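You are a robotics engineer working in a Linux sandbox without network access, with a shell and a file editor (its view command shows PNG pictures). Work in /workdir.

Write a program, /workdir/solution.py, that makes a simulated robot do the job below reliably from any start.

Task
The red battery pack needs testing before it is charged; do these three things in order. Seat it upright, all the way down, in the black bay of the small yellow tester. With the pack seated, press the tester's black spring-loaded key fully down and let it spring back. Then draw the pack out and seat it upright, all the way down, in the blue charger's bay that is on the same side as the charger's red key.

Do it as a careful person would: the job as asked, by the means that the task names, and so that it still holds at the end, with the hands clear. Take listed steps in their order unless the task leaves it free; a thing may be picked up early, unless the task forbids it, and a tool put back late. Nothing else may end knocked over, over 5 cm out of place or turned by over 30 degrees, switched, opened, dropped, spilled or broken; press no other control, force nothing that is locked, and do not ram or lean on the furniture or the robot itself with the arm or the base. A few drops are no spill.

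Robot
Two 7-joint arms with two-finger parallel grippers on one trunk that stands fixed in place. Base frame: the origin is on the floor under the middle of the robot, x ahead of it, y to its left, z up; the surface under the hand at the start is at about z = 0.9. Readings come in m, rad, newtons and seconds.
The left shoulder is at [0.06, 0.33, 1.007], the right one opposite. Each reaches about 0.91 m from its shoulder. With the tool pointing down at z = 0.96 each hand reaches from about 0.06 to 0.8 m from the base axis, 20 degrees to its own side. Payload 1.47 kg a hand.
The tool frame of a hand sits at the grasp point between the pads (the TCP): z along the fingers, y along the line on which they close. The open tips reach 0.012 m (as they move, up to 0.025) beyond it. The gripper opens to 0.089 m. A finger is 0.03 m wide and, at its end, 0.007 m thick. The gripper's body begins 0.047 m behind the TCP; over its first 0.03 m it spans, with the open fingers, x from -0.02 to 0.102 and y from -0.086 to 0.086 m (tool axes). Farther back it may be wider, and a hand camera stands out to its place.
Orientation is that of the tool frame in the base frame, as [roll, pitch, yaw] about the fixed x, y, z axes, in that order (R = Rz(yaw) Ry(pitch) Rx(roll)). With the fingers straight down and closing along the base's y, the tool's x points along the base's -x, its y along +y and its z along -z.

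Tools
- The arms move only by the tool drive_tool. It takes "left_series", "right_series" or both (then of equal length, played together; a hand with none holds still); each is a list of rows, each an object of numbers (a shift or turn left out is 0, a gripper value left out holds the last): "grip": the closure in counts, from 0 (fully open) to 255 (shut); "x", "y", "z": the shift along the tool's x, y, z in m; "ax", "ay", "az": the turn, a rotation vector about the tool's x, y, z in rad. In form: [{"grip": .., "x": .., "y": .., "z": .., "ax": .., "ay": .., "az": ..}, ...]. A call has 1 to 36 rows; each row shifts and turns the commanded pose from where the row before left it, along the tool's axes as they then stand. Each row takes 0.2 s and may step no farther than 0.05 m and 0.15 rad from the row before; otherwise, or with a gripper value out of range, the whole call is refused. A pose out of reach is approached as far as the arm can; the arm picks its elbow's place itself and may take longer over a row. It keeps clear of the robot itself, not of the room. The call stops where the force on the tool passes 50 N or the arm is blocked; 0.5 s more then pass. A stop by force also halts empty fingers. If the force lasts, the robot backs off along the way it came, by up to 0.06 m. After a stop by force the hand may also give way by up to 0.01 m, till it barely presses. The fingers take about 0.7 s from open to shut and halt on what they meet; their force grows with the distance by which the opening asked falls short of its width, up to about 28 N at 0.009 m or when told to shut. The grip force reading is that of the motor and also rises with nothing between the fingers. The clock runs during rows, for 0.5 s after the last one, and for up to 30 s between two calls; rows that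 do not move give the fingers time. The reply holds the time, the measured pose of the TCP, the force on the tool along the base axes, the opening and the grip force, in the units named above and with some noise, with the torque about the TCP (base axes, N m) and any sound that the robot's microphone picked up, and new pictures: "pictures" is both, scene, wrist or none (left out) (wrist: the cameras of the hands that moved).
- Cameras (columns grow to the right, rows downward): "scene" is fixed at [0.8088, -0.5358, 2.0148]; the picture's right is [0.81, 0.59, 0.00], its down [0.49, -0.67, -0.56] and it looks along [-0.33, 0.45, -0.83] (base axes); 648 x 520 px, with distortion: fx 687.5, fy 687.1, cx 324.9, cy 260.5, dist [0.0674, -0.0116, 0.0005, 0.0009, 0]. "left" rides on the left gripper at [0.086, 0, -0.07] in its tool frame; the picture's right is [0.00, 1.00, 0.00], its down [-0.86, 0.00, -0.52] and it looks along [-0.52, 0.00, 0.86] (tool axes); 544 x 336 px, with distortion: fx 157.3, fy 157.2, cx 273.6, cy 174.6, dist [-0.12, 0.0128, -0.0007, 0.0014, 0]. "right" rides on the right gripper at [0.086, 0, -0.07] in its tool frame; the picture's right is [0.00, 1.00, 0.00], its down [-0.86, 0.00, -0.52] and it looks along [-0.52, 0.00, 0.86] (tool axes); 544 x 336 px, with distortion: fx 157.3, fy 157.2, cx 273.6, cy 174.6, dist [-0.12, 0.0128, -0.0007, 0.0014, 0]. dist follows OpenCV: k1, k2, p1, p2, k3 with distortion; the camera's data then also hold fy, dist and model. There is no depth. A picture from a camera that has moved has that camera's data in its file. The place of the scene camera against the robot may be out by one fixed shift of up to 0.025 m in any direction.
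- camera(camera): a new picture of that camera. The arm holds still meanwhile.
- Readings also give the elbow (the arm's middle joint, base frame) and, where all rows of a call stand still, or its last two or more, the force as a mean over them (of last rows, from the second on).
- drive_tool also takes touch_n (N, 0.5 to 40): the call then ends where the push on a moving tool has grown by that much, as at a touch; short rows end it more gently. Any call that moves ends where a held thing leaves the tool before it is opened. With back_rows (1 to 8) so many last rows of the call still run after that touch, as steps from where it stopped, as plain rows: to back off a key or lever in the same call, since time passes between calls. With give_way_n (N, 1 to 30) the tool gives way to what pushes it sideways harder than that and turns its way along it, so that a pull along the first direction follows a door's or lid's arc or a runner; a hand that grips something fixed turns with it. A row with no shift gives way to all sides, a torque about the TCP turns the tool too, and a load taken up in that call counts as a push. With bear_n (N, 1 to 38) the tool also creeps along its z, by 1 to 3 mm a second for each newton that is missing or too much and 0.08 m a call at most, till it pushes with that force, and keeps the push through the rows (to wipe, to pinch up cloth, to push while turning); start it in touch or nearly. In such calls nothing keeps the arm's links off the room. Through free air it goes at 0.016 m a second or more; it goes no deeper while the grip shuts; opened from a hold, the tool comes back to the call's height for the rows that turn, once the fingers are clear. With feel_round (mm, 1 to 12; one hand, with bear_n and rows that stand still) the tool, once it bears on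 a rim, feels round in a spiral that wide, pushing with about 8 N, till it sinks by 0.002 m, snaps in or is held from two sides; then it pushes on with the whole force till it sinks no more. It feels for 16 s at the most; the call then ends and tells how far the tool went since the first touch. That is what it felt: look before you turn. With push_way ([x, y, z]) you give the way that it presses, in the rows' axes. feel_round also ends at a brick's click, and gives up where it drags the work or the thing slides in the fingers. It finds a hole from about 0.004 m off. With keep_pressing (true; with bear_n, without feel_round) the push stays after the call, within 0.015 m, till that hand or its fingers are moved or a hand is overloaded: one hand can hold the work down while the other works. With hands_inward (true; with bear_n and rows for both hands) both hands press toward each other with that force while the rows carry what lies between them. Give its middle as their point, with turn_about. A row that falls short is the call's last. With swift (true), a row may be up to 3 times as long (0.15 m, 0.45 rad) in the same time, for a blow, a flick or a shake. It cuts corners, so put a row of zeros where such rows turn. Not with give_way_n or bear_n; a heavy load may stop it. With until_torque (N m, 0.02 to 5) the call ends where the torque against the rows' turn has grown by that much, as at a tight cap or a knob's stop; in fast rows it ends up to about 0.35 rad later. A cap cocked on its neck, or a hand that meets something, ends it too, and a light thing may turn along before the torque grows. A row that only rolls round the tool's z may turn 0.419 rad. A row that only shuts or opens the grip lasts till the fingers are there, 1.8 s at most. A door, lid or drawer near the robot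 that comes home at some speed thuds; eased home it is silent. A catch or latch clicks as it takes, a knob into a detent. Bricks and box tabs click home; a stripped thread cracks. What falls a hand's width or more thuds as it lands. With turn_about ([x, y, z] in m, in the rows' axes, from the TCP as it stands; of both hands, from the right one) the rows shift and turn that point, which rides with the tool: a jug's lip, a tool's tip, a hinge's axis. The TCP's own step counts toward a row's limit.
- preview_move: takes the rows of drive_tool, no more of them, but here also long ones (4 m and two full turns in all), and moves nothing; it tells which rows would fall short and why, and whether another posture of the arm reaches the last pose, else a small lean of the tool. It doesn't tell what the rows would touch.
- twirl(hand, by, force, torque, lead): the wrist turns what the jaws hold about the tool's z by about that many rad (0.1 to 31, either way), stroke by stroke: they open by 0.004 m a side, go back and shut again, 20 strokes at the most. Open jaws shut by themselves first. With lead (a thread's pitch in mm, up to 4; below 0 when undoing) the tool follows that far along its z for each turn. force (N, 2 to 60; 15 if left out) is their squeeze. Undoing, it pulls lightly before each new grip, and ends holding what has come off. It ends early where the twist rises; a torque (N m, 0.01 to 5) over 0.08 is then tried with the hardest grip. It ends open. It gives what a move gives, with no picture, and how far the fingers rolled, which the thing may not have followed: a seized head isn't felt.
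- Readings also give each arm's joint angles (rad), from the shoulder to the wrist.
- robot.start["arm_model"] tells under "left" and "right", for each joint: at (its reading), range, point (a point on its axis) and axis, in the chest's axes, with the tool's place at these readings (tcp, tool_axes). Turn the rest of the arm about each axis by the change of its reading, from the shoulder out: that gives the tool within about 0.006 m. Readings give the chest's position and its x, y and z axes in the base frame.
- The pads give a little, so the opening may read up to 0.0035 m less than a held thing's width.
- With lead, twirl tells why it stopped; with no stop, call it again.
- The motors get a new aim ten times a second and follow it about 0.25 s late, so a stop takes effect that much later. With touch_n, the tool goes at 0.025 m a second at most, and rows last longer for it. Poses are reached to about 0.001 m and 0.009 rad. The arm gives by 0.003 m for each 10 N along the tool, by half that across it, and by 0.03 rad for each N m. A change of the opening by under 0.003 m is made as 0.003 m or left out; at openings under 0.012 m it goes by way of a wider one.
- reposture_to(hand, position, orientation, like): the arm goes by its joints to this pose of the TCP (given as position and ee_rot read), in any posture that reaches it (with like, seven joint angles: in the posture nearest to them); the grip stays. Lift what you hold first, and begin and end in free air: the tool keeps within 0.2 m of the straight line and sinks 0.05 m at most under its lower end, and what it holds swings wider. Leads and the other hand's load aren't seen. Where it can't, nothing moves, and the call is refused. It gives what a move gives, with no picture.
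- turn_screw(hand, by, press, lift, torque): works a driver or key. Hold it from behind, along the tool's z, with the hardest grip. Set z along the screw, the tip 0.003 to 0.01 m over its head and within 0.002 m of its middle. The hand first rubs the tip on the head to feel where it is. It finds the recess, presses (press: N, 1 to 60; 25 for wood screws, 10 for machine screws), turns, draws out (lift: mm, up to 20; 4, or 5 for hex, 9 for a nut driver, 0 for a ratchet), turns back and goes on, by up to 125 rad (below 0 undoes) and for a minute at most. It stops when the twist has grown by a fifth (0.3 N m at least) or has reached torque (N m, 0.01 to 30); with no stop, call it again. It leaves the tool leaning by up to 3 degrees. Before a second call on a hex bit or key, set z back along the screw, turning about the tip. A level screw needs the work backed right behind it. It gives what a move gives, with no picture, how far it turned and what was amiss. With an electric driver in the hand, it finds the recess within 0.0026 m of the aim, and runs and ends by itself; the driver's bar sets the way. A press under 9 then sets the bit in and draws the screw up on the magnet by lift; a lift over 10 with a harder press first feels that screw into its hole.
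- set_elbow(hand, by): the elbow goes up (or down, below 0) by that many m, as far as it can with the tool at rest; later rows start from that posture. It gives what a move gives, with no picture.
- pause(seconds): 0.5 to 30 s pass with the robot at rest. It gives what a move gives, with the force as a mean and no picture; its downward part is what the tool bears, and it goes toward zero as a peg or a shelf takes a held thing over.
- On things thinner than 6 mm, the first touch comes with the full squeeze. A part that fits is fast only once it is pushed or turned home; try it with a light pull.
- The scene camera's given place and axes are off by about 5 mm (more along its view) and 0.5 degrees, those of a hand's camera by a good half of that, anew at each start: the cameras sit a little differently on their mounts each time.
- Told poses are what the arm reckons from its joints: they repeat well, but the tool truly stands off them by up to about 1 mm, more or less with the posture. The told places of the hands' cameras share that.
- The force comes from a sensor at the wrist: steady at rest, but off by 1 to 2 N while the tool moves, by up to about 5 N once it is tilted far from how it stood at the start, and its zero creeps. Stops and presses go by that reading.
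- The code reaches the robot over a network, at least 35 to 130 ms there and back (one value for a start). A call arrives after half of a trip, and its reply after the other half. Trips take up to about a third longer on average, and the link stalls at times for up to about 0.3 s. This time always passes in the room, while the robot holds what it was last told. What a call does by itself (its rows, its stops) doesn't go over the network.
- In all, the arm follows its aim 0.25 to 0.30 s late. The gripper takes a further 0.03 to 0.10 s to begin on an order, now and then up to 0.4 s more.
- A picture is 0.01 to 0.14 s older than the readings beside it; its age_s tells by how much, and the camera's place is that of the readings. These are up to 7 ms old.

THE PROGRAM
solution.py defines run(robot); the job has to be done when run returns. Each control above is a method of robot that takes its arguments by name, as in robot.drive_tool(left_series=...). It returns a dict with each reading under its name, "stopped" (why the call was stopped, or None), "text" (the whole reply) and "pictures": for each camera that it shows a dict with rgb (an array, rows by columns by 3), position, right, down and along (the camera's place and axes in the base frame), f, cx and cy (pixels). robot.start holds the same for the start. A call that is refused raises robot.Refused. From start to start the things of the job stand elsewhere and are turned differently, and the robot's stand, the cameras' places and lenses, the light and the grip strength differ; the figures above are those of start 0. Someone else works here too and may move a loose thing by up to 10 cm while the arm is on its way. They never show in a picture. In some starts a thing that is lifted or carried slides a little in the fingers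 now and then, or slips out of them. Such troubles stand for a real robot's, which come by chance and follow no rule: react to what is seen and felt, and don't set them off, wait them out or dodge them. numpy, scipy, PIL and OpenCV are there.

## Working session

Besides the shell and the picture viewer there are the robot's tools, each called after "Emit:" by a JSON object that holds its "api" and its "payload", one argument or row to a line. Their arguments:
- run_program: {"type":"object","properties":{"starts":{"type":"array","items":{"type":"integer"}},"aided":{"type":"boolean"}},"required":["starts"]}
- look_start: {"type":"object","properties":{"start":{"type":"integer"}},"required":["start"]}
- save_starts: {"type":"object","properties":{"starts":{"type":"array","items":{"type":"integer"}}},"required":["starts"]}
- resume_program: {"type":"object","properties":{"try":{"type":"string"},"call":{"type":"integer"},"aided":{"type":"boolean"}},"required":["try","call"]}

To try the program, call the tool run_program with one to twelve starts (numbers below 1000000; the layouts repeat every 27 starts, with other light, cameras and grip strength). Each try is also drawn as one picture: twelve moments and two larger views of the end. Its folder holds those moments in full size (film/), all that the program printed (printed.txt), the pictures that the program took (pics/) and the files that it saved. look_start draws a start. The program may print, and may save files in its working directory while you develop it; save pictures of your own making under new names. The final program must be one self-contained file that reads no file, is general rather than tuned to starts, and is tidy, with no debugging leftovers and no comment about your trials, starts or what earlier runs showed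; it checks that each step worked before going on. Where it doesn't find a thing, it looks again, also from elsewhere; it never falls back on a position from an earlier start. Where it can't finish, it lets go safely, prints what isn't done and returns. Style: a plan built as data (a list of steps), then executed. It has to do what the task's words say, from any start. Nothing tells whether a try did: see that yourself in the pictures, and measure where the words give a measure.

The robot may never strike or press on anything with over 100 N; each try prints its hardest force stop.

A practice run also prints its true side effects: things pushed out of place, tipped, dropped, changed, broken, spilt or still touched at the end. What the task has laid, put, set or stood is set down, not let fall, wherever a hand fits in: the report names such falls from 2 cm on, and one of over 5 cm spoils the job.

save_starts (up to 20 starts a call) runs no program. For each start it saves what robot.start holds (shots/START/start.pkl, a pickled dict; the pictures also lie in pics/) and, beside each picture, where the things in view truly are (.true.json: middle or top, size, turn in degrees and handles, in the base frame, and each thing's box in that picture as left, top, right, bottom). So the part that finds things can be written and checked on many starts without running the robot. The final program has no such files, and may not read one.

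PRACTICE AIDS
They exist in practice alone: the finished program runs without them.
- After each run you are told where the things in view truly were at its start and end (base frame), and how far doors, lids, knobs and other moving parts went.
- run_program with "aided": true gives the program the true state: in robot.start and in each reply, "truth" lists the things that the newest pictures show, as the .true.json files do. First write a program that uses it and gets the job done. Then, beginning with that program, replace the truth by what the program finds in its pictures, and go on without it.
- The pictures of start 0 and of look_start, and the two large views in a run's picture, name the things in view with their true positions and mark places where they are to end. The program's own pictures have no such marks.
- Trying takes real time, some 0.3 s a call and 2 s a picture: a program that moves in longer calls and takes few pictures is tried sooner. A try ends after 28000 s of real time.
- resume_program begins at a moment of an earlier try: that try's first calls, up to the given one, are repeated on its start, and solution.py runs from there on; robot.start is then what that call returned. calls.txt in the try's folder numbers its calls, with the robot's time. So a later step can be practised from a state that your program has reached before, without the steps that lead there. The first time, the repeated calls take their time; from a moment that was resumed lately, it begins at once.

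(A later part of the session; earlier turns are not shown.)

View /workdir/dev/m1.png

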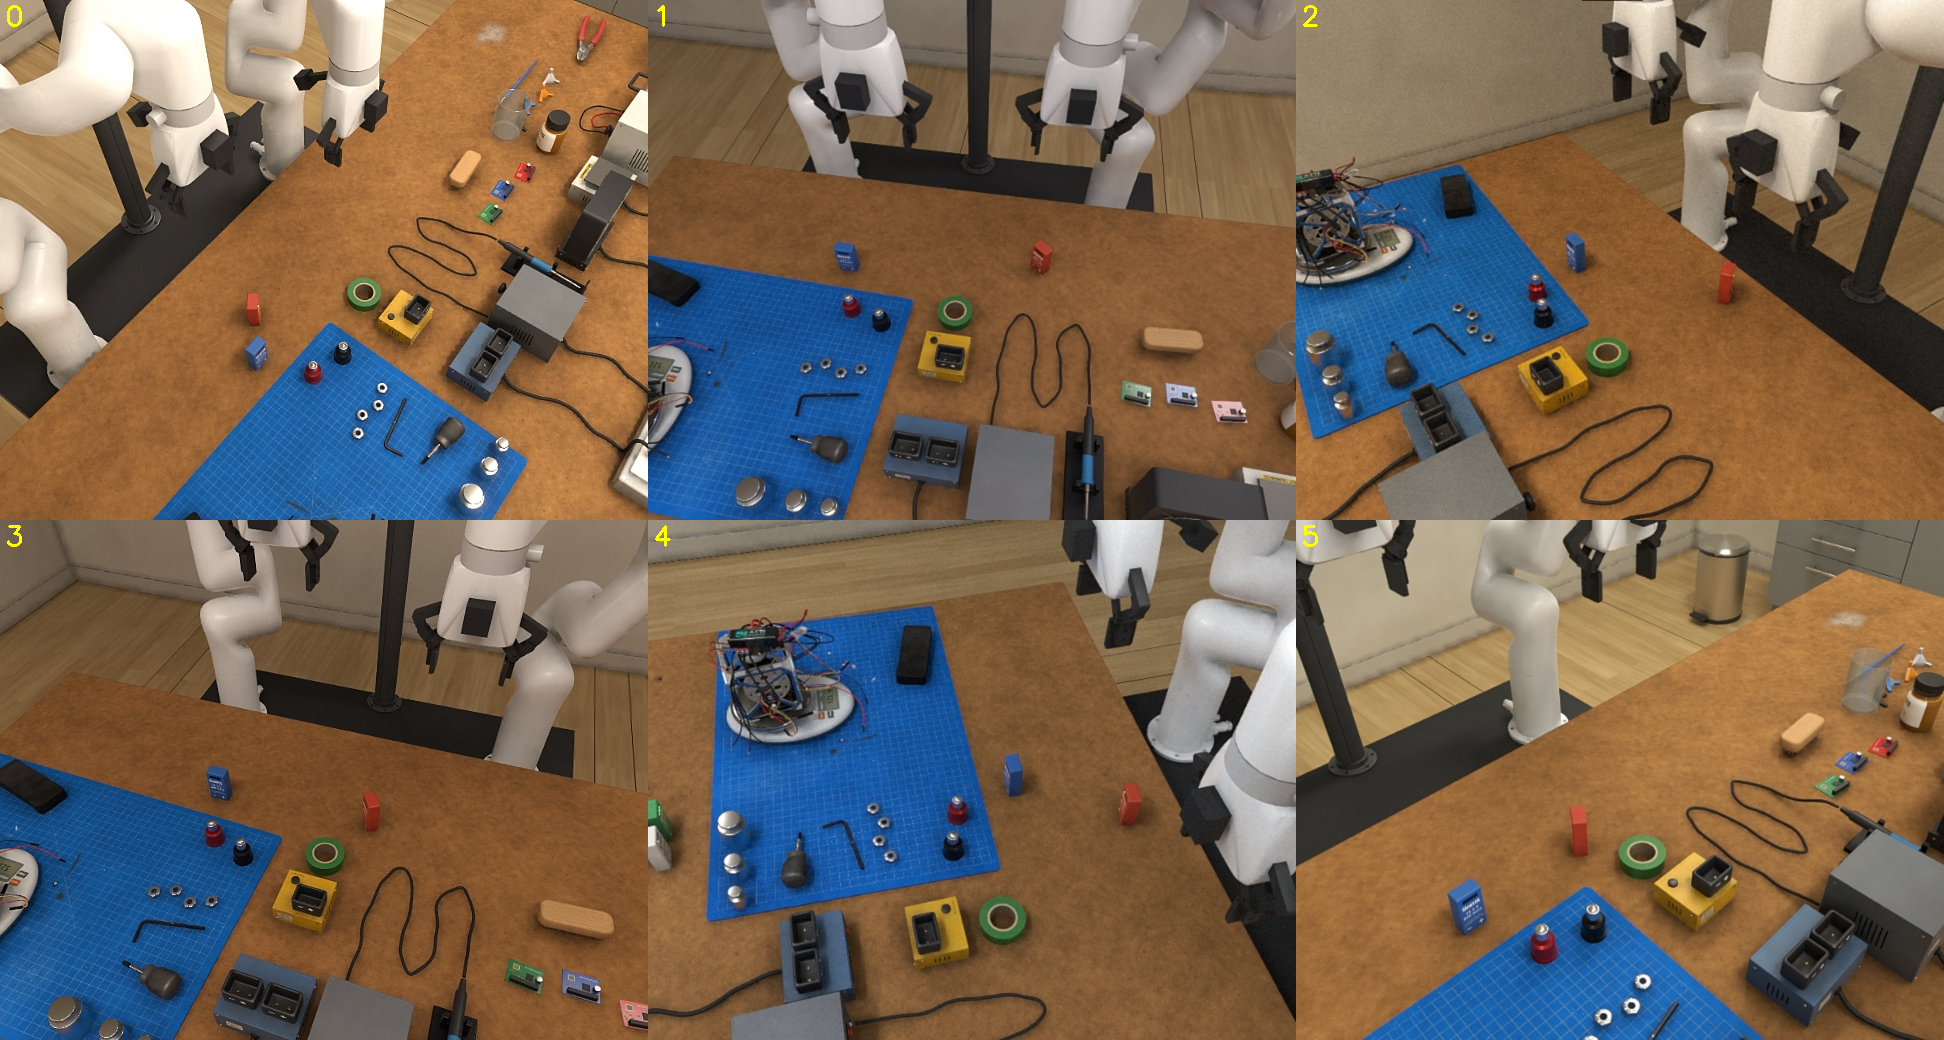

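View /workdir/dev/m2.png

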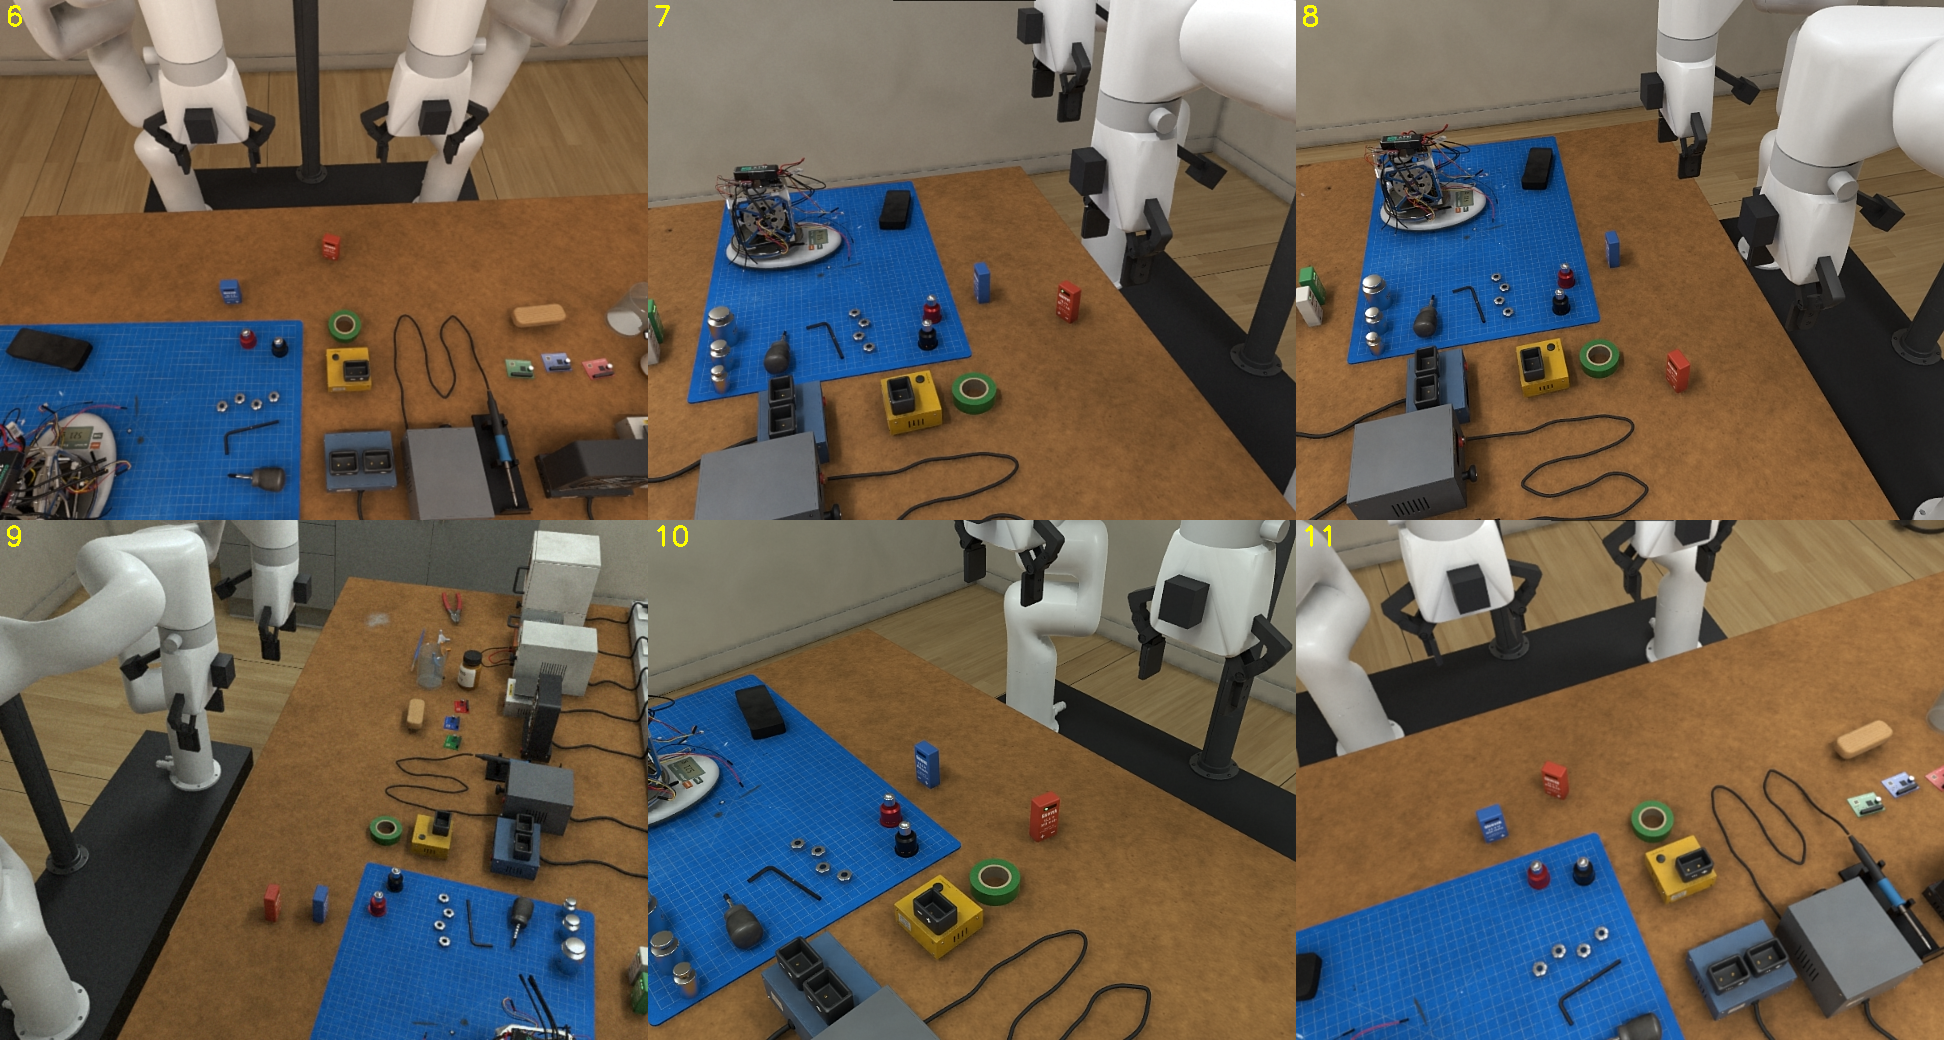

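```bash
cd /workdir && cat > dev/reach.py <<'E'
import pickle,numpy as np
from scipy.spatial.transform import Rotation as Ro
from scipy.optimize import least_squares
d=pickle.load(open('shots/0/start.pkl','rb'))
def fk(m,q):
    R=np.eye(3);t=np.zeros(3)
    for p,a,dq in zip(m['point'],m['axis'],np.array(q)-m['at']):
        p=np.array(p);a=np.array(a)/np.linalg.norm(a)
        Rj=Ro.from_rotvec(a*dq).as_matrix()
        t=t+R@(p-Rj@p);R=R@Rj
    return R@np.array(m['tcp'])+t+[0,0,1.007],R@np.array(m['tool_axes']).T
def ori(head,p,flip):
    z=np.array([np.sin(p)*np.cos(head),np.sin(p)*np.sin(head),-np.cos(p)])
    y=np.array([-np.sin(head),np.cos(head),0])*(-1 if flip else 1)
    return np.column_stack([np.cross(y,z),y,z])
def ik(m,P,R):
    lo,hi=np.array(m['range']).T
    best=None
    for s in range(3):
        q0=np.array(m['at']);q0[6]=[-2.4,0,2][s]
        def f(q):
            p,r=fk(m,q);return np.r_[p-P,0.3*Ro.from_matrix(r@R.T).as_rotvec(),1e-4*(q-q0)]
        r=least_squares(f,q0,bounds=(lo+.03,hi-.03),max_nfev=60)
        e=np.linalg.norm(r.fun[:6])
        if best is None or e<best[0]-1e-4:best=(e,r.x)
    return best
for P in [(0.828,0.079,1.03),(0.828,0.029,1.03),(0.828,-0.021,1.03),(0.778,-0.021,1.03),(0.679,0.012,1.02),(0.679,0.112,1.02)]:
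  for h in ['left','right']:
    out=[]
    for p in [0,10,20,30,40,45,50,60]:
        e,q=ik(d['arm_model'][h],np.array(P),ori(0,np.radians(p),True))
        out.append(f'{p}:{e*1000:.0f}/{q[3]:.2f}')
    print(P,h,' '.join(out),np.round(q,2))
E
python3 dev/reach.py
```

```text
(0.828, 0.079, 1.03) left 0:100/0.40 10:68/0.40 20:36/0.40 30:6/0.40 40:0/0.99 45:0/1.14 50:0/1.24 60:0/1.40 [ 0.84  0.81 -0.7   1.4   0.04  0.1   0.52]
(0.828, 0.079, 1.03) right 0:145/0.40 10:116/0.40 20:87/0.40 30:61/0.40 40:36/0.40 45:24/0.40 50:14/0.40 60:0/0.64 [ 0.71  1.13 -0.45  0.64 -0.36  0.57  0.92]
(0.828, 0.029, 1.03) left 0:112/0.40 10:81/0.40 20:50/0.40 30:21/0.40 40:0/0.72 45:0/0.94 50:0/1.08 60:0/1.26 [ 0.87  0.88 -0.72  1.26 -0.02  0.2   0.65]
(0.828, 0.029, 1.03) right 0:128/0.40 10:98/0.40 20:69/0.40 30:41/0.40 40:15/0.40 45:3/0.40 50:0/0.75 60:0/1.02 [ 0.78  0.95 -0.55  1.02 -0.33  0.36  0.91]
(0.828, -0.021, 1.03) left 0:126/0.40 10:96/0.40 20:66/0.40 30:38/0.40 40:12/0.40 45:0/0.50 50:0/0.82 60:0/1.06 [ 0.86  0.97 -0.7   1.06 -0.08  0.32  0.76]
(0.828, -0.021, 1.03) right 0:114/0.40 10:83/0.40 20:53/0.40 30:23/0.40 40:0/0.65 45:0/0.90 50:0/1.04 60:0/1.20 [ 0.69  0.81 -0.46  1.2  -0.54  0.26  1.  ]
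(0.778, -0.021, 1.03) left 0:93/0.40 10:63/0.40 20:33/0.40 30:5/0.40 40:0/0.99 45:0/1.13 50:0/1.24 60:0/1.39 [ 1.08  0.84 -0.84  1.39 -0.11  0.21  0.82]
(0.778, -0.021, 1.03) right 0:81/0.40 10:50/0.40 20:19/0.40 30:0/0.81 40:0/1.17 45:0/1.29 50:0/1.37 60:0/1.46 [ 0.82  0.65 -0.53  1.46 -0.79  0.21  1.24]
(0.679, 0.012, 1.02) left 0:18/0.40 10:0/0.85 20:0/1.24 30:0/1.49 40:0/1.68 45:0/0.50 50:0/0.93 60:0/1.28 [ 1.34  1.03 -1.45  1.28 -2.25 -0.57 -2.99]
(0.679, 0.012, 1.02) right 0:26/0.40 10:0/0.66 20:0/1.15 30:0/1.41 40:0/1.59 45:0/1.66 50:0/0.67 60:0/1.14 [ 1.3   1.1  -1.48  1.14 -2.26 -0.65 -2.88]
(0.679, 0.112, 1.02) left 0:0/0.79 10:0/1.23 20:0/1.51 30:0/1.73 40:0/1.01 45:0/1.20 50:0/1.35 60:0/1.60 [ 1.31  0.64 -1.19  1.6  -2.64 -0.28 -3.02]
(0.679, 0.112, 1.02) right 0:63/0.40 10:36/0.40 20:8/0.40 30:0/0.93 40:0/1.20 45:0/1.30 50:0/1.37 60:0/1.45 [ 1.04  0.62 -0.44  1.45 -1.    0.5   1.53]
```

```bash
cd /workdir && cat > dev/base.py <<'E'
import numpy as np, pickle, time
from scipy.spatial.transform import Rotation as Ro
def ori(head,p,flip=True):
    z=np.array([np.sin(p)*np.cos(head),np.sin(p)*np.sin(head),-np.cos(p)])
    y=np.array([-np.sin(head),np.cos(head),0])*(-1 if flip else 1)
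    return np.column_stack([np.cross(y,z),y,z])
class A:
    def __init__(s,robot): s.r=robot; s.last=robot.start; s.log=[]
    def pose(s,h): return np.array(s.last[h+'_position']),Ro.from_euler('xyz',s.last[h+'_ee_rot']).as_matrix()
    def rows(s,h,P,R,step=0.04,turn=0.13):
        p,r=s.pose(h); P=np.array(P,float)
        w=Ro.from_matrix(r.T@R).as_rotvec()
        n=int(max(1,np.ceil(np.linalg.norm(P-p)/step),np.ceil(np.linalg.norm(w)/turn)))
        out=[]
        for i in range(n):
            d=(r@Ro.from_rotvec(w*i/n).as_matrix()).T@(P-p)/n
            out.append(dict(zip(['x','y','z','ax','ay','az'],map(float,np.r_[d,w/n]))))
        return out
    def keep(s,tag,rep):
        s.log.append((tag,rep)); 
        for k in rep:
            pass
        s.last={**s.last,**rep}
        return rep
    def go(s,h,P,R,tag='',grip=None,step=0.04,**kw):
        rows=s.rows(h,P,R,step)
        if grip is not None: rows[0]['grip']=grip
        rep=s.keep(tag,s.r.drive_tool(**{h+'_series':rows},**kw))
        s.say(h,tag,P,R); return rep
    def say(s,h,tag,P=None,R=None):
        rep=s.last;p,r=s.pose(h)
        e='' if P is None else f'err {np.round((p-P)*1000,1)} {np.round(np.degrees(Ro.from_matrix(r@R.T).as_rotvec()),2)}'
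        print(tag,'t',rep['time'],'p',p,e,'F',rep[h+'_contact_force'],'w',rep[h+'_gripper_width'],rep[h+'_grasp_force'],'q',np.round(rep[h+'_joint angles'],2),'stop',rep['stopped'])
    def grip(s,h,g,tag='',**kw):
        rep=s.keep(tag,s.r.drive_tool(**{h+'_series':[{'grip':g}]},**kw)); s.say(h,tag); return rep
    def cam(s,c,tag=''):
        return s.keep(tag,s.r.camera(camera=c))
    def save(s): pickle.dump(s.log,open('log.pkl','wb'))
def truth(rep,name):
    return [t for t in rep['truth'] if t['name']==name] if isinstance(rep['truth'],list) else [t for t in rep['truth']['things'] if t['name']==name]
E
cat dev/base.py - > solution.py <<'E'
def run(robot):
    a=A(robot); h='left'; rad=np.radians
    try:
        print(str(robot.start['truth'])[:300])
        tb=np.array(truth(robot.start,'tester bay')[0]['top']); cb=np.array(truth(robot.start,'charger right bay')[0]['top'])
        a.go('right',[0.3,-0.33,1.2],ori(0,0,False),'park')
        R=ori(0,rad(0),False)
        rep=robot.preview_move(left_series=a.rows(h,cb+[0,0,0.09],R,1,1)); print(rep)
        rep=a.go(h,tb+[-0.06,0,0.09],ori(0,rad(10),False),'u10',pictures='wrist'); print(rep['text'])
        rep=a.go(h,tb+[-0.0,0,0.06],ori(0,rad(20),False),'u20',pictures='wrist')
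        rep=a.go(h,cb+[-0.02,0,0.06],ori(0,rad(45),False),'u45',pictures='both')
        rep=a.go(h,[0.5,0.1,1.12],ori(0,0,False),'back')
        rep=a.go(h,[0.5,0.1,1.12],ori(rad(90),0,False),'turn')
        rep=a.go(h,[0.5,0.1,1.12],ori(0,0,True),'turn',pictures='both')
        rep=a.go(h,tb+[-0.0,0,0.05],ori(0,rad(30),True),'f30',pictures='both')
        rep=a.go(h,tb+[-0.0,0,0.05],ori(0,rad(45),True),'f45',pictures='wrist')
        rep=a.go(h,cb+[-0.0,0,0.05],ori(0,rad(45),True),'f45c',pictures='both')
        rep=a.go(h,cb+[-0.09,0,0.05],ori(0,rad(50),True),'f45c',pictures='wrist')
        rep=a.cam('left'); print(rep.keys(),rep['text'])
    finally: a.save()
E
```

```text
(no output)
```

Emit:
{"api": "run_program", "payload": {
  "starts": [5],
  "aided": true
}}

```text
start 5: the program ran to its end; ended at 24 s after 13 calls; force stops 0; side effects: none; picture: runs/003_start5/film.png
truly, at the start (base frame, m): battery pack middle [0.498, 0.058, 0.932], turned 144.0 degrees; tester bay top [0.679, 0.112, 0.937], turned -90.0 degrees; test key middle [0.647, 0.078, 0.935], slid to -0.0 (shut 0.0, open 0.002); charger right bay top [0.828, 0.079, 0.947], turned -90.0 degrees; insulating tape middle [0.575, 0.1, 0.909], turned -90.0 degrees; battery pack middle [0.5, -0.12, 0.932], turned -90.0 degrees; soldering iron cord middle [0.646, 0.261, 0.906]; battery tester middle [0.665, 0.1, 0.929], turned -90.0 degrees; nail brush middle [0.575, 0.47, 0.917], turned -86.0 degrees; knurled shaft cap middle [0.595, -0.085, 0.942], turned -90.0 degrees; knurled shaft cap middle [0.615, -0.025, 0.942], turned -90.0 degrees; brushless motor middle [0.595, -0.085, 0.922], turned -90.0 degrees; brushless motor middle [0.615, -0.025, 0.922], turned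 -90.0 degrees; circuit board middle [0.67, 0.415, 0.905], turned -96.0 degrees
truly, at the end (base frame, m): battery pack middle [0.498, 0.058, 0.932], turned 144.0 degrees; tester bay top [0.679, 0.112, 0.937], turned -90.0 degrees; charger right bay top [0.828, 0.079, 0.947], turned -90.0 degrees; charger power key middle [0.778, 0.071, 0.921], slid to -0.0 (shut 0.0, open 0.002); battery tester middle [0.665, 0.1, 0.929], turned -90.0 degrees; battery charger middle [0.82, 0.105, 0.934], turned -90.0 degrees; nut middle [0.705, -0.035, 0.907], turned -90.0 degrees; soldering station power key middle [0.788, 0.21, 0.941], slid to -0.0 (shut 0.0, open 0.002); knurled shaft cap middle [0.615, -0.025, 0.942], turned -90.0 degrees; nut middle [0.717, -0.065, 0.907], turned -73.0 degrees; brushless motor middle [0.615, -0.025, 0.922], turned -90.0 degrees; stubby screwdriver middle [0.835, -0.06, 0.919], turned -98.0 degrees; insulating tape middle [0.575, 0.1, 0.909], turned -90.0 degrees; hex key middle [0.77, -0.07, 0.905], turned -80.0 degrees; temperature dial middle [0.779, 0.252, 0.929], turned to 90.0 degrees (shut 0.0, open 270.0); soldering station middle [0.85, 0.23, 0.943], turned -90.0 degrees
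truly, parts that move: test key slides from 0 (shut) to 2 (open) mm: -0 at the start, -0 to -0 on the way, -0 at the end; charger power key slides from 0 (shut) to 2 (open) mm: -0 at the start, -0 to -0 on the way, -0 at the end; soldering station power key slides from 0 (shut) to 2 (open) mm: -0 at the start, -0 to -0 on the way, -0 at the end; temperature dial turns from 0 (shut) to 270 (open) degrees: 90 at the start, 90 to 90 on the way, 90 at the end
.6184 0.1118 1.0276] err [-0.6 -0.2  0.6] [-0.15  0.2   0.18] F [0.5, -0.4, 0.3] w 0.0889 0.0 q [ 1.23  0.5  -1.09  1.52  0.43  1.22 -3.02] stop None
time: 5.2
left_position: [0.6184, 0.1118, 1.0276]
left_ee_rot: [-3.139, 0.171, -3.138]
left_contact_force: [0.5, -0.4, 0.3]
left_wrist_torque: [0.07, 0.09, 0.02]
left_gripper_width: 0.0889
left_grasp_force: 0.0
left_joint angles: [1.23, 0.504, -1.089, 1.524, 0.433, 1.216, -3.025]
left_elbow: [0.1581, 0.192, 1.2519]
right_position: [0.3, -0.3295, 1.2001]
right_ee_rot: [3.14, 0.0, 3.14]
right_contact_force: [-0.1, 0.1, -0.4]
right_wrist_torque: [-0.02, -0.01, 0.0]
right_gripper_width: 0.0889
right_grasp_force: 0.0
right_joint angles: [0.611, -0.723, -0.293, 1.922, -0.202, 1.915, -2.822]
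right_elbow: [-0.059, -0.4318, 1.2601]
left joints allow a turn about the tool's z of: [0.175, -6.283]
chest position: [0.0001, -0.0001, 1.007]
chest axes: [[1.0, 0.0, 0.0], [0.0, 1.0, 0.0], [0.0, 0.0, 1.0]]
u20 t 6.4 p [0.6804 0.1121 0.9971] err [1.4 0.1 0.1] [ 0.3   0.17 -0.21] F [0.9, -1.4, 0.3] w 0.0889 0.1 q [ 1.04  0.53 -0.86  1.54  0.36  0.92 -3.  ] stop None
u45 t 7.8 p [0.8074 0.0796 1.0096] err [-0.6  0.6  2.6] [-0.27 -0.21  0.22] F [2.0, -2.5, 0.6] w 0.0889 0.0 q [ 0.81  0.77 -0.65  1.32  0.25  0.44 -2.84] stop None
back t 11.1 p [0.4996 0.0999 1.1164] err [-0.4 -0.1 -3.6] [ 0.26 -0.23 -0.21] F [0.0, 0.0, 0.4] w 0.0889 0.0 q [ 1.04  0.1  -0.6   1.52  0.05  1.54 -2.7 ] stop None
turn t 14.4 p [0.5001 0.0998 1.1207] err [ 0.1 -0.2  0.7] [-0.    0.02  0.22] F [-0.1, -0.1, 0.0] w 0.0889 0.1 q [ 1.19  0.12 -0.77  1.5   0.08  1.56 -1.14] stop None
turn t 17.6 p [0.5003 0.1002 1.1194] err [ 0.3  0.2 -0.6] [ 0.21  0.11 -0.  ] F [-0.2, -0.4, 0.2] w 0.0889 0.1 q [ 1.21  0.12 -0.8   1.5   0.08  1.56  0.42] stop None
f30 t 19.7 p [0.6791 0.1109 0.9873] err [ 0.1 -1.1  0.3] [-0.33  0.09 -0.3 ] F [1.3, -1.2, 0.8] w 0.0889 0.0 q [ 1.12  0.43 -0.84  1.78  0.23  0.57  0.24] stop None
f45 t 21.0 p [0.6794 0.1123 0.9872] err [0.4 0.3 0.2] [-0.23 -0.09  0.06] F [2.2, -2.6, 0.9] w 0.0889 0.0 q [ 1.3   0.44 -0.99  2.01  0.13  0.15  0.38] stop None
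f45c t 22.4 p [0.8274 0.0778 0.9974] err [-0.6 -1.2  0.4] [ 0.27 -0.09  0.15] F [1.7, -2.7, 1.6] w 0.0889 0.1 q [ 0.75  0.86 -0.63  1.19  0.26  0.47  0.3 ] stop None
f45c t 23.9 p [0.7373 0.0797 0.9957] err [-0.7  0.7 -1.3] [-0.21  0.1  -0.07] F [2.6, -3.3, 1.1] w 0.0889 0.0 q [ 1.11  0.61 -0.84  1.77  0.17  0.14  0.4 ] stop None
dict_keys(['stopped', 'text', 'taken', 'truth', 'pictures']) taken
```

```bash
cd /workdir && ls runs/003_start5 runs/003_start5/pics; cat runs/003_start5/calls.txt | cut -c1-150; head -c 1500 runs/003_start5/printed.txt; cat > dev/tile.py <<'E'
import cv2,sys,numpy as np
out,cols,scale=sys.argv[1],int(sys.argv[2]),float(sys.argv[3])
ims=[]
for f in sys.argv[4:]:
    crop=None
    if ':' in f: f,c=f.split(':'); crop=[int(v) for v in c.split(',')]
    im=cv2.imread(f)
    if crop: im=im[crop[1]:crop[3],crop[0]:crop[2]]
    im=cv2.resize(im,None,fx=scale,fy=scale,interpolation=cv2.INTER_CUBIC)
    cv2.putText(im,f.split('/')[-1][:-4],(3,14),0,0.5,(0,255,255),1)
    ims.append(im)
H=max(i.shape[0] for i in ims);W=max(i.shape[1] for i in ims)
ims=[cv2.copyMakeBorder(i,0,H-i.shape[0],0,W-i.shape[1],0) for i in ims]
while len(ims)%cols: ims.append(ims[0]*0)
cv2.imwrite(out,np.vstack([np.hstack(ims[k:k+cols]) for k in range(0,len(ims),cols)]))
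E
python3 dev/tile.py dev/t.png 3 1.2 $(ls runs/003_start5/pics/*left.png | tail -n 10 | head -9)
```

```text
runs/003_start5:
calls.txt
film
film.png
log.pkl
pics
printed.txt
solution.py

runs/003_start5/pics:
000_left.json
000_left.png
000_right.json
000_right.png
000_scene.json
000_scene.png
003_left.json
003_left.png
005_left.json
005_left.png
006_left.json
006_left.png
006_scene.json
006_scene.png
010_left.json
010_left.png
010_scene.json
010_scene.png
011_left.json
011_left.png
011_scene.json
011_scene.png
012_left.json
012_left.png
013_left.json
013_left.png
013_scene.json
013_scene.png
014_left.json
014_left.png
015_left.json
015_left.png
1 2.0 s drive_tool
2 2.1 s preview_move
3 5.2 s drive_tool
4 6.4 s drive_tool
5 7.8 s drive_tool
6 11.1 s drive_tool
7 14.4 s drive_tool
8 17.6 s drive_tool
9 19.7 s drive_tool
10 21.0 s drive_tool
11 22.4 s drive_tool
12 23.9 s drive_tool
13 24.0 s camera
[{'name': 'battery pack', 'centre': [0.498, 0.058, 0.932], 'size': [0.034, 0.02, 0.064], 'yaw': 144.0, 'tilt': 0, 'foot_top_z': [0.9, 0.964]}, {'name': 'tester bay', 'top': [0.679, 0.112, 0.937], 'size': [0.037, 0.023], 'yaw': -90.0}, {'name': 'test key', 'centre': [0.647, 0.078, 0.935], 'handles': 
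park t 2.0 p [ 0.2999 -0.3295  1.2001] err [-0.1  0.5  0.1] [0.21 0.   0.02] F [-0.1, 0.2, -0.4] w 0.0889 0.1 q [ 0.61 -0.72 -0.3   1.92 -0.2   1.92 -2.82] stop None
{'stopped': None, 'text': 'left hand would fall short: row 1 (row 1: the arm is stretched; short by 0.193 m and 0.0 rad; no clear posture reaches the last pose from here)', 'left hand would fall short': 'row 1 (row 1: the arm is stretched; short by 0.193 m and 0.0 rad; no clear posture reaches the last pose from here)', 'truth': [{'name': 'battery pack', 'centre': [0.498, 0.058, 0.932], 'size': [0.034, 0.02, 0.064], 'yaw': 144.0, 'tilt': 0, 'foot_top_z': [0.9, 0.964]}, {'name': 'tester bay', 'top': [0.679, 0.112, 0.937], 'size': [0.037, 0.023], 'yaw': -90.0}, {'name': 'test key', 'centre': [0.647, 0.078, 0.935], 'handles': [[0.647, 0.078, 0.937]], 'moves': 'slides', 'axis': [0.0, 0.0, -1.0], 'now': -0.0, 'shut_open': [0.0, 0.002]}, {'name': 'charger right bay', 'top': [0.828, 0.079, 0.947], 'size': [0.037, 0.023], 'yaw': -90.0}, {'name': 'insulating tape', 'centre': [0.575, 0.1, 0.909], 'size': [0.062, 0.062, 0.019], 'yaw': -90.0, 'tilt': 0, 'foot_top_z': [0.9, 0.919]}, {'name': 'soldering iron cord', 'centre': [0.646
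```

View /workdir/dev/t.png

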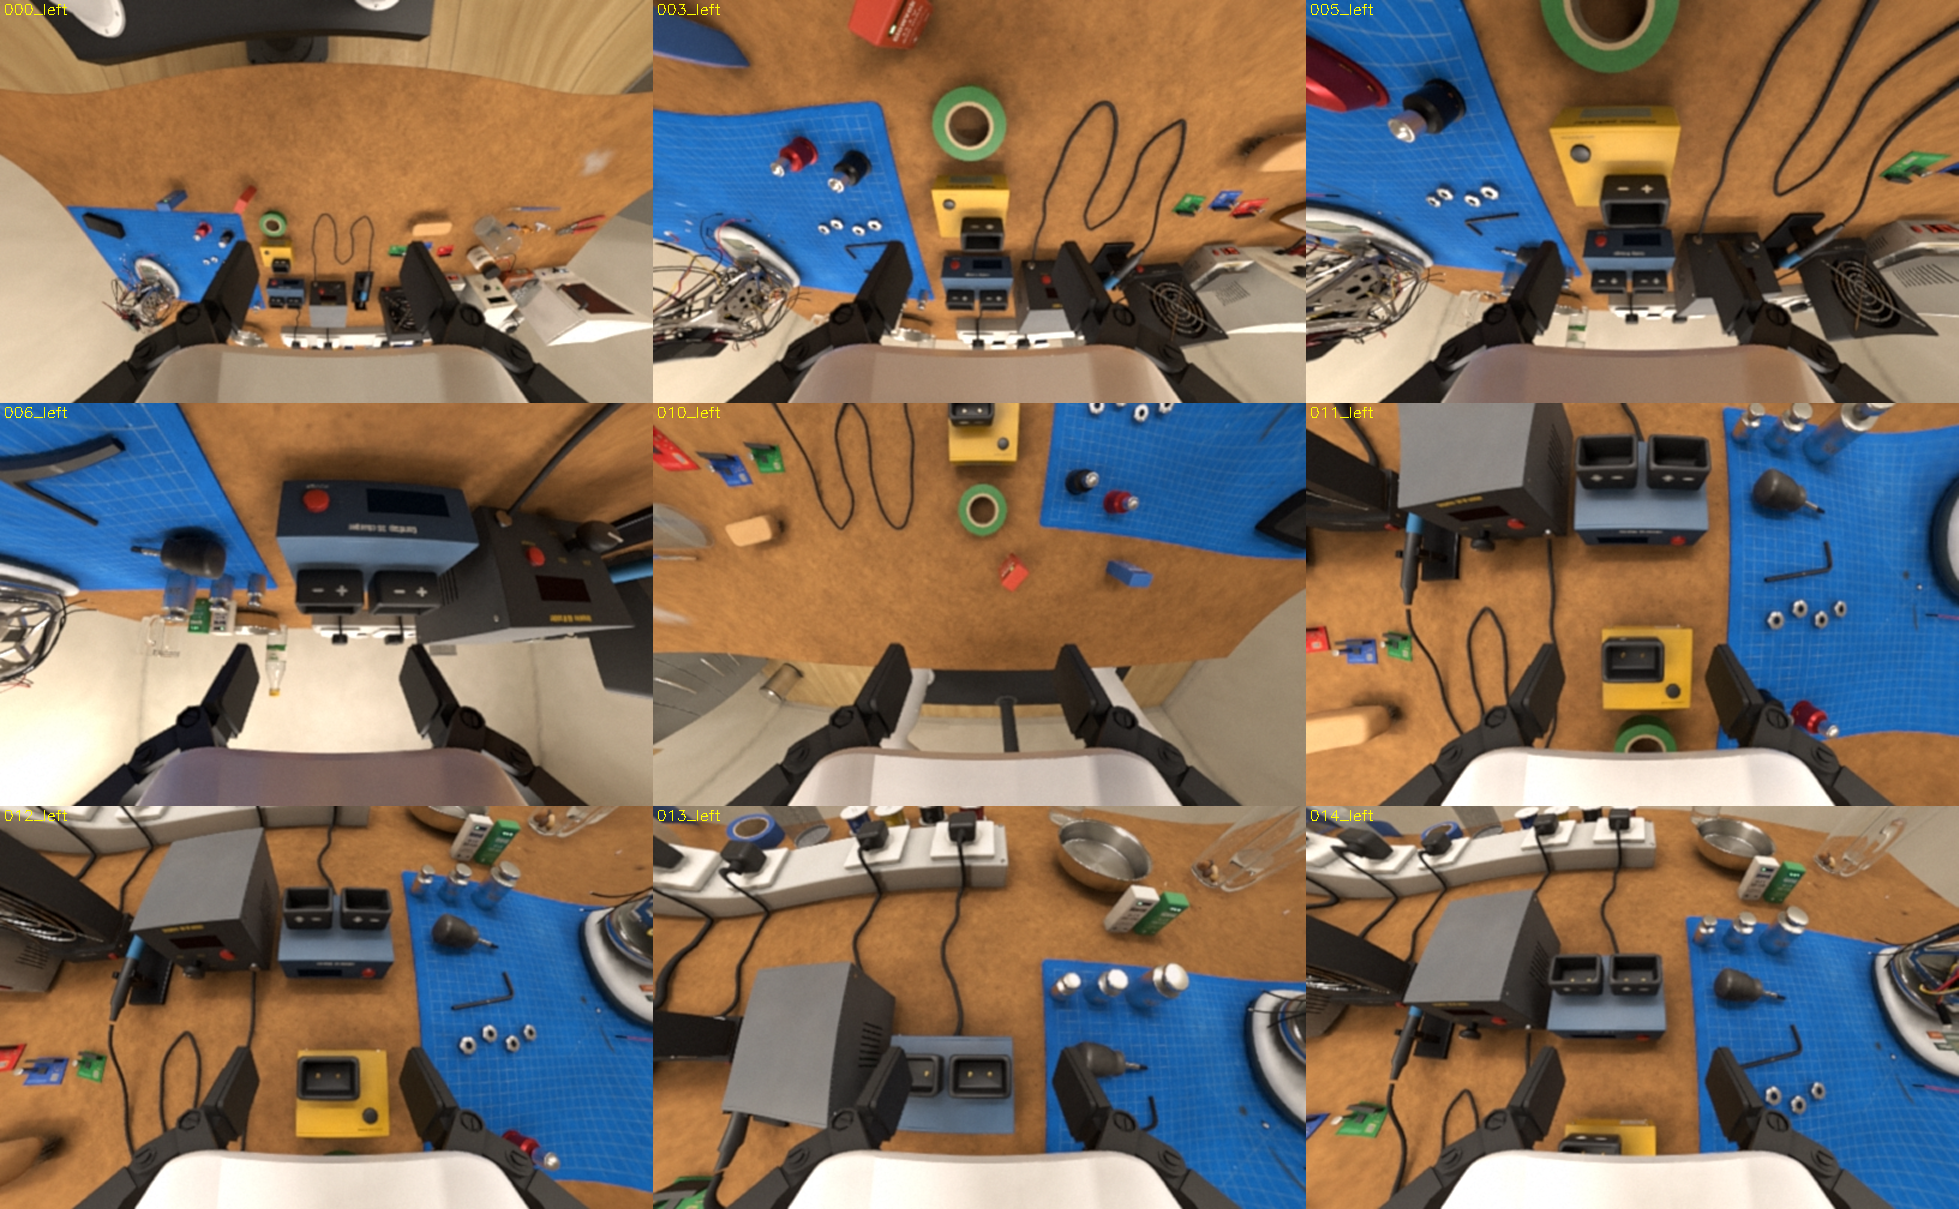

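```bash
cd /workdir && P=runs/003_start5/pics; python3 dev/tile.py dev/t.png 3 5 $P/005_left.png:195,80,320,200 $P/011_left.png:215,165,340,285 $P/012_left.png:220,185,345,305 $P/013_left.png:190,170,315,290 $P/011_left.png:210,10,335,130 $P/003_left.png:140,0,265,120; python3 dev/tile.py dev/t2.png 4 6 shots/10/pics/000_scene.png:365,260,430,330 shots/5/pics/000_scene.png:140,350,205,420 shots/7/pics/000_scene.png:390,265,455,335 shots/5/pics/000_scene.png:360,325,445,415;  python3 - <<'E'
import pickle
L=pickle.load(open('/workdir/runs/003_start5/log.pkl','rb'))
seen={}
for t,r in L:
    for x in r.get('truth',[]):
        if any(s in x['name'] for s in ['charger','station']): seen[x['name']]=x
for v in seen.values(): print(v)
print(L[1][1].keys())
E
```

```text
{'name': 'charger right bay', 'top': [0.828, 0.079, 0.947], 'size': [0.037, 0.023], 'yaw': -90.0}
{'name': 'charger power key', 'centre': [0.778, 0.071, 0.921], 'handles': [[0.776, 0.071, 0.921]], 'moves': 'slides', 'axis': [1.0, 0.0, 0.0], 'now': -0.0, 'shut_open': [0.0, 0.002]}
{'name': 'soldering station power key', 'centre': [0.788, 0.21, 0.941], 'handles': [[0.786, 0.21, 0.941]], 'moves': 'slides', 'axis': [1.0, 0.0, 0.0], 'now': -0.0, 'shut_open': [0.0, 0.002]}
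{'name': 'battery charger', 'centre': [0.82, 0.105, 0.934], 'size': [0.108, 0.08, 0.068], 'yaw': -90.0, 'tilt': 0, 'foot_top_z': [0.9, 0.968]}
{'name': 'soldering station', 'centre': [0.85, 0.23, 0.943], 'size': [0.104, 0.12, 0.087], 'yaw': -90.0, 'tilt': 0, 'foot_top_z': [0.9, 0.987]}
{'name': 'battery charger cord', 'centre': [0.998, 0.111, 0.916], 'corners': [[1.1, 0.105, 0.961], [1.1, 0.105, 0.961], [0.863, 0.105, 0.914], [0.863, 0.105, 0.914]], 'top_z': 0.968}
dict_keys(['stopped', 'text', 'time', 'left_position', 'left_ee_rot', 'left_contact_force', 'left_wrist_torque', 'left_gripper_width', 'left_grasp_force', 'left_joint angles', 'left_elbow', 'right_position', 'right_ee_rot', 'right_contact_force', 'right_wrist_torque', 'right_gripper_width', 'right_grasp_force', 'right_joint angles', 'right_elbow', "left joints allow a turn about the tool's z of", 'chest position', 'chest axes', 'truth', 'pictures'])
```

View /workdir/dev/t.png

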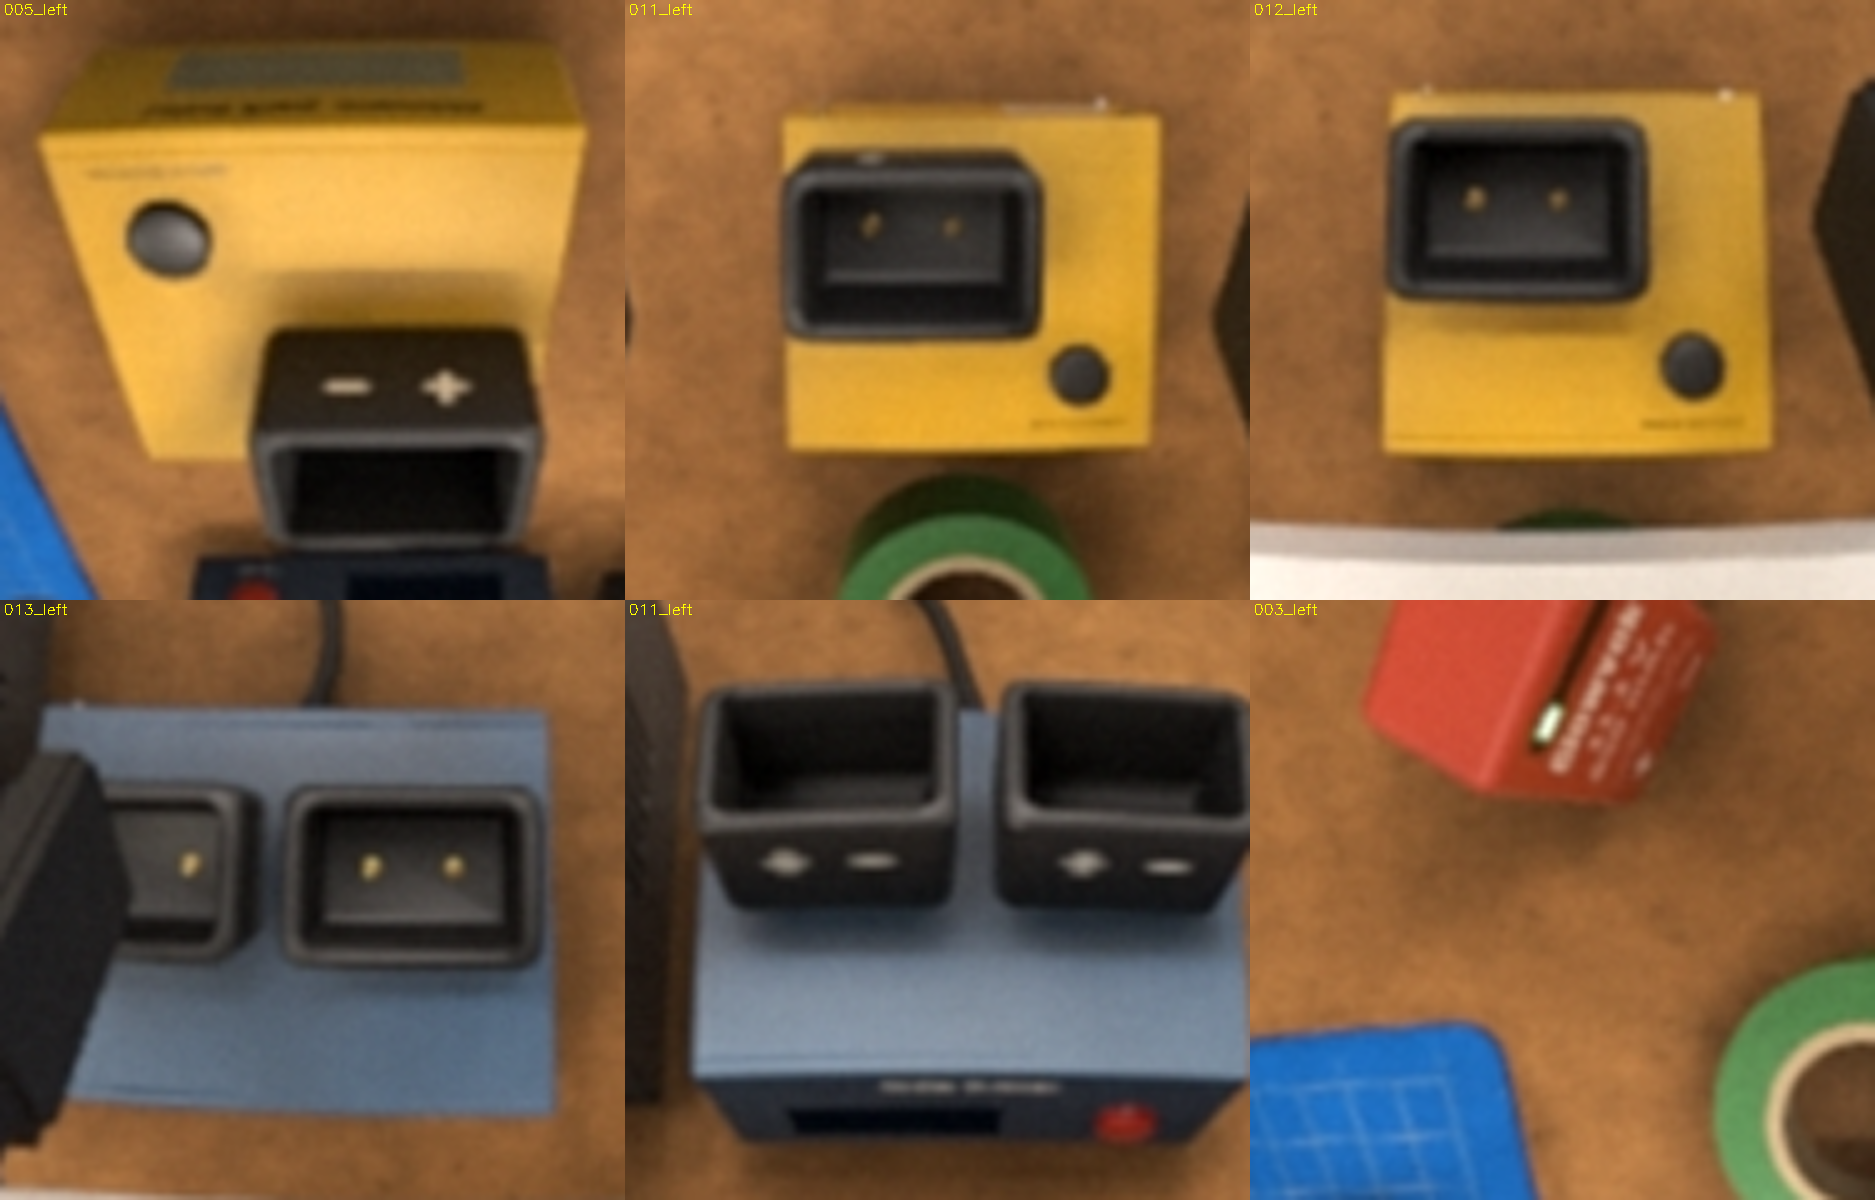

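View /workdir/dev/t2.png

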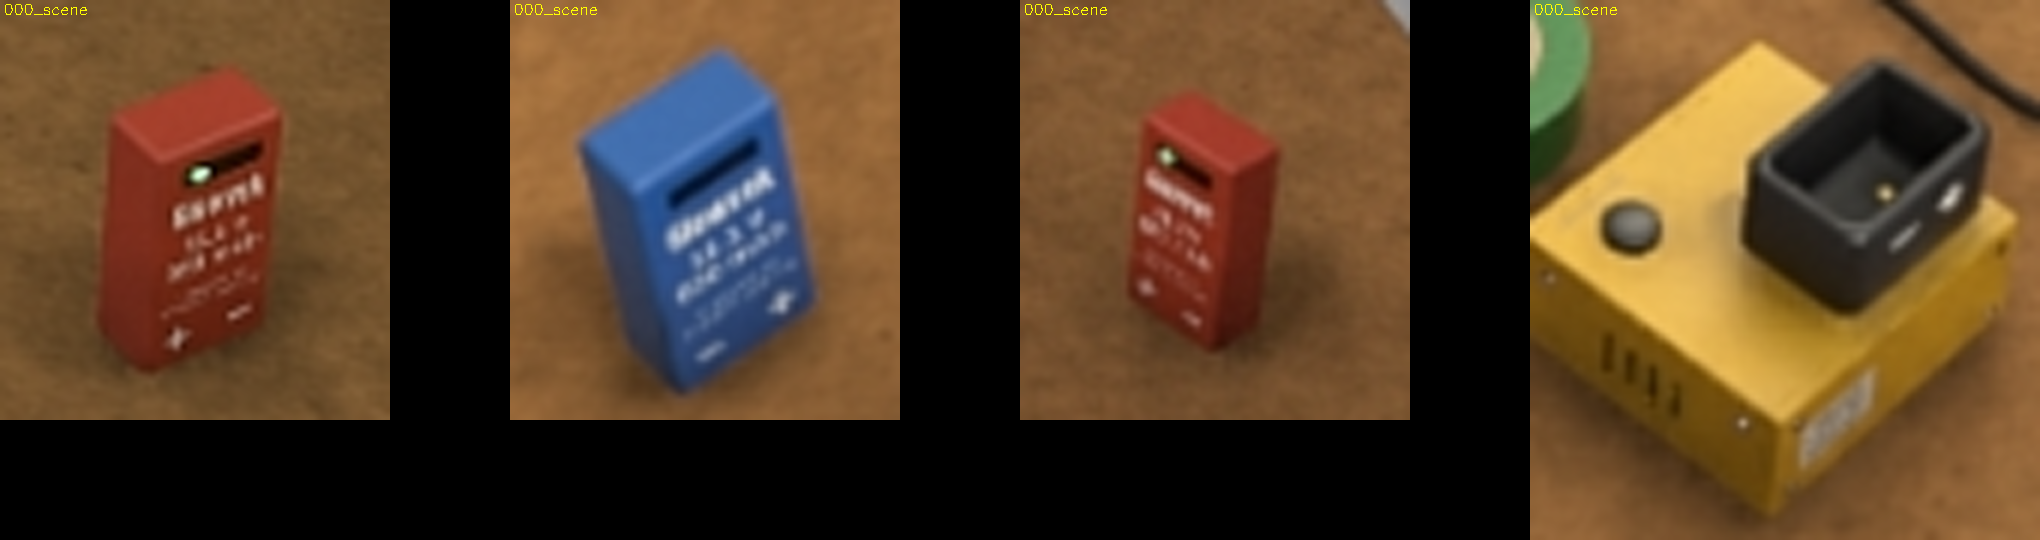

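```bash
cd /workdir && cat dev/base.py - > solution.py <<'E'
def run(robot):
    a=A(robot); h='left'; rad=np.radians
    try:
        a.go('right',[0.25,-0.45,1.15],ori(0,0,False),'park')
        c=robot.start['pictures']['scene']; C=np.array(c['position'])
        P=C+0.6*(np.array(c['along'])+0.05*np.array(c['down']))
        v=(P-C)/np.linalg.norm(P-C)
        z=np.array([0,0,-1.])-v*(-v[2]); z/=np.linalg.norm(z)
        print(P,v,z)
        for name,x in [('front',v),('side',np.cross(z,v)),('back',-v),('side2',-np.cross(z,v))]:
            R=np.column_stack([x,np.cross(z,x),z])
            try:
                a.keep('rp',robot.reposture_to(hand=h,position=list(P),orientation=list(Ro.from_matrix(R).as_euler('xyz')))); a.say(h,name,P,R)
            except robot.Refused as e:
                print(e); continue
            for g in (0,158,255):
                a.keep('g',robot.drive_tool(left_series=[{'grip':g}]))
                a.keep(f'{name}{g}',robot.drive_tool(left_series=[{}],pictures='both')); a.say(h,name)
    finally: a.save()
E
```

```text
(no output)
```

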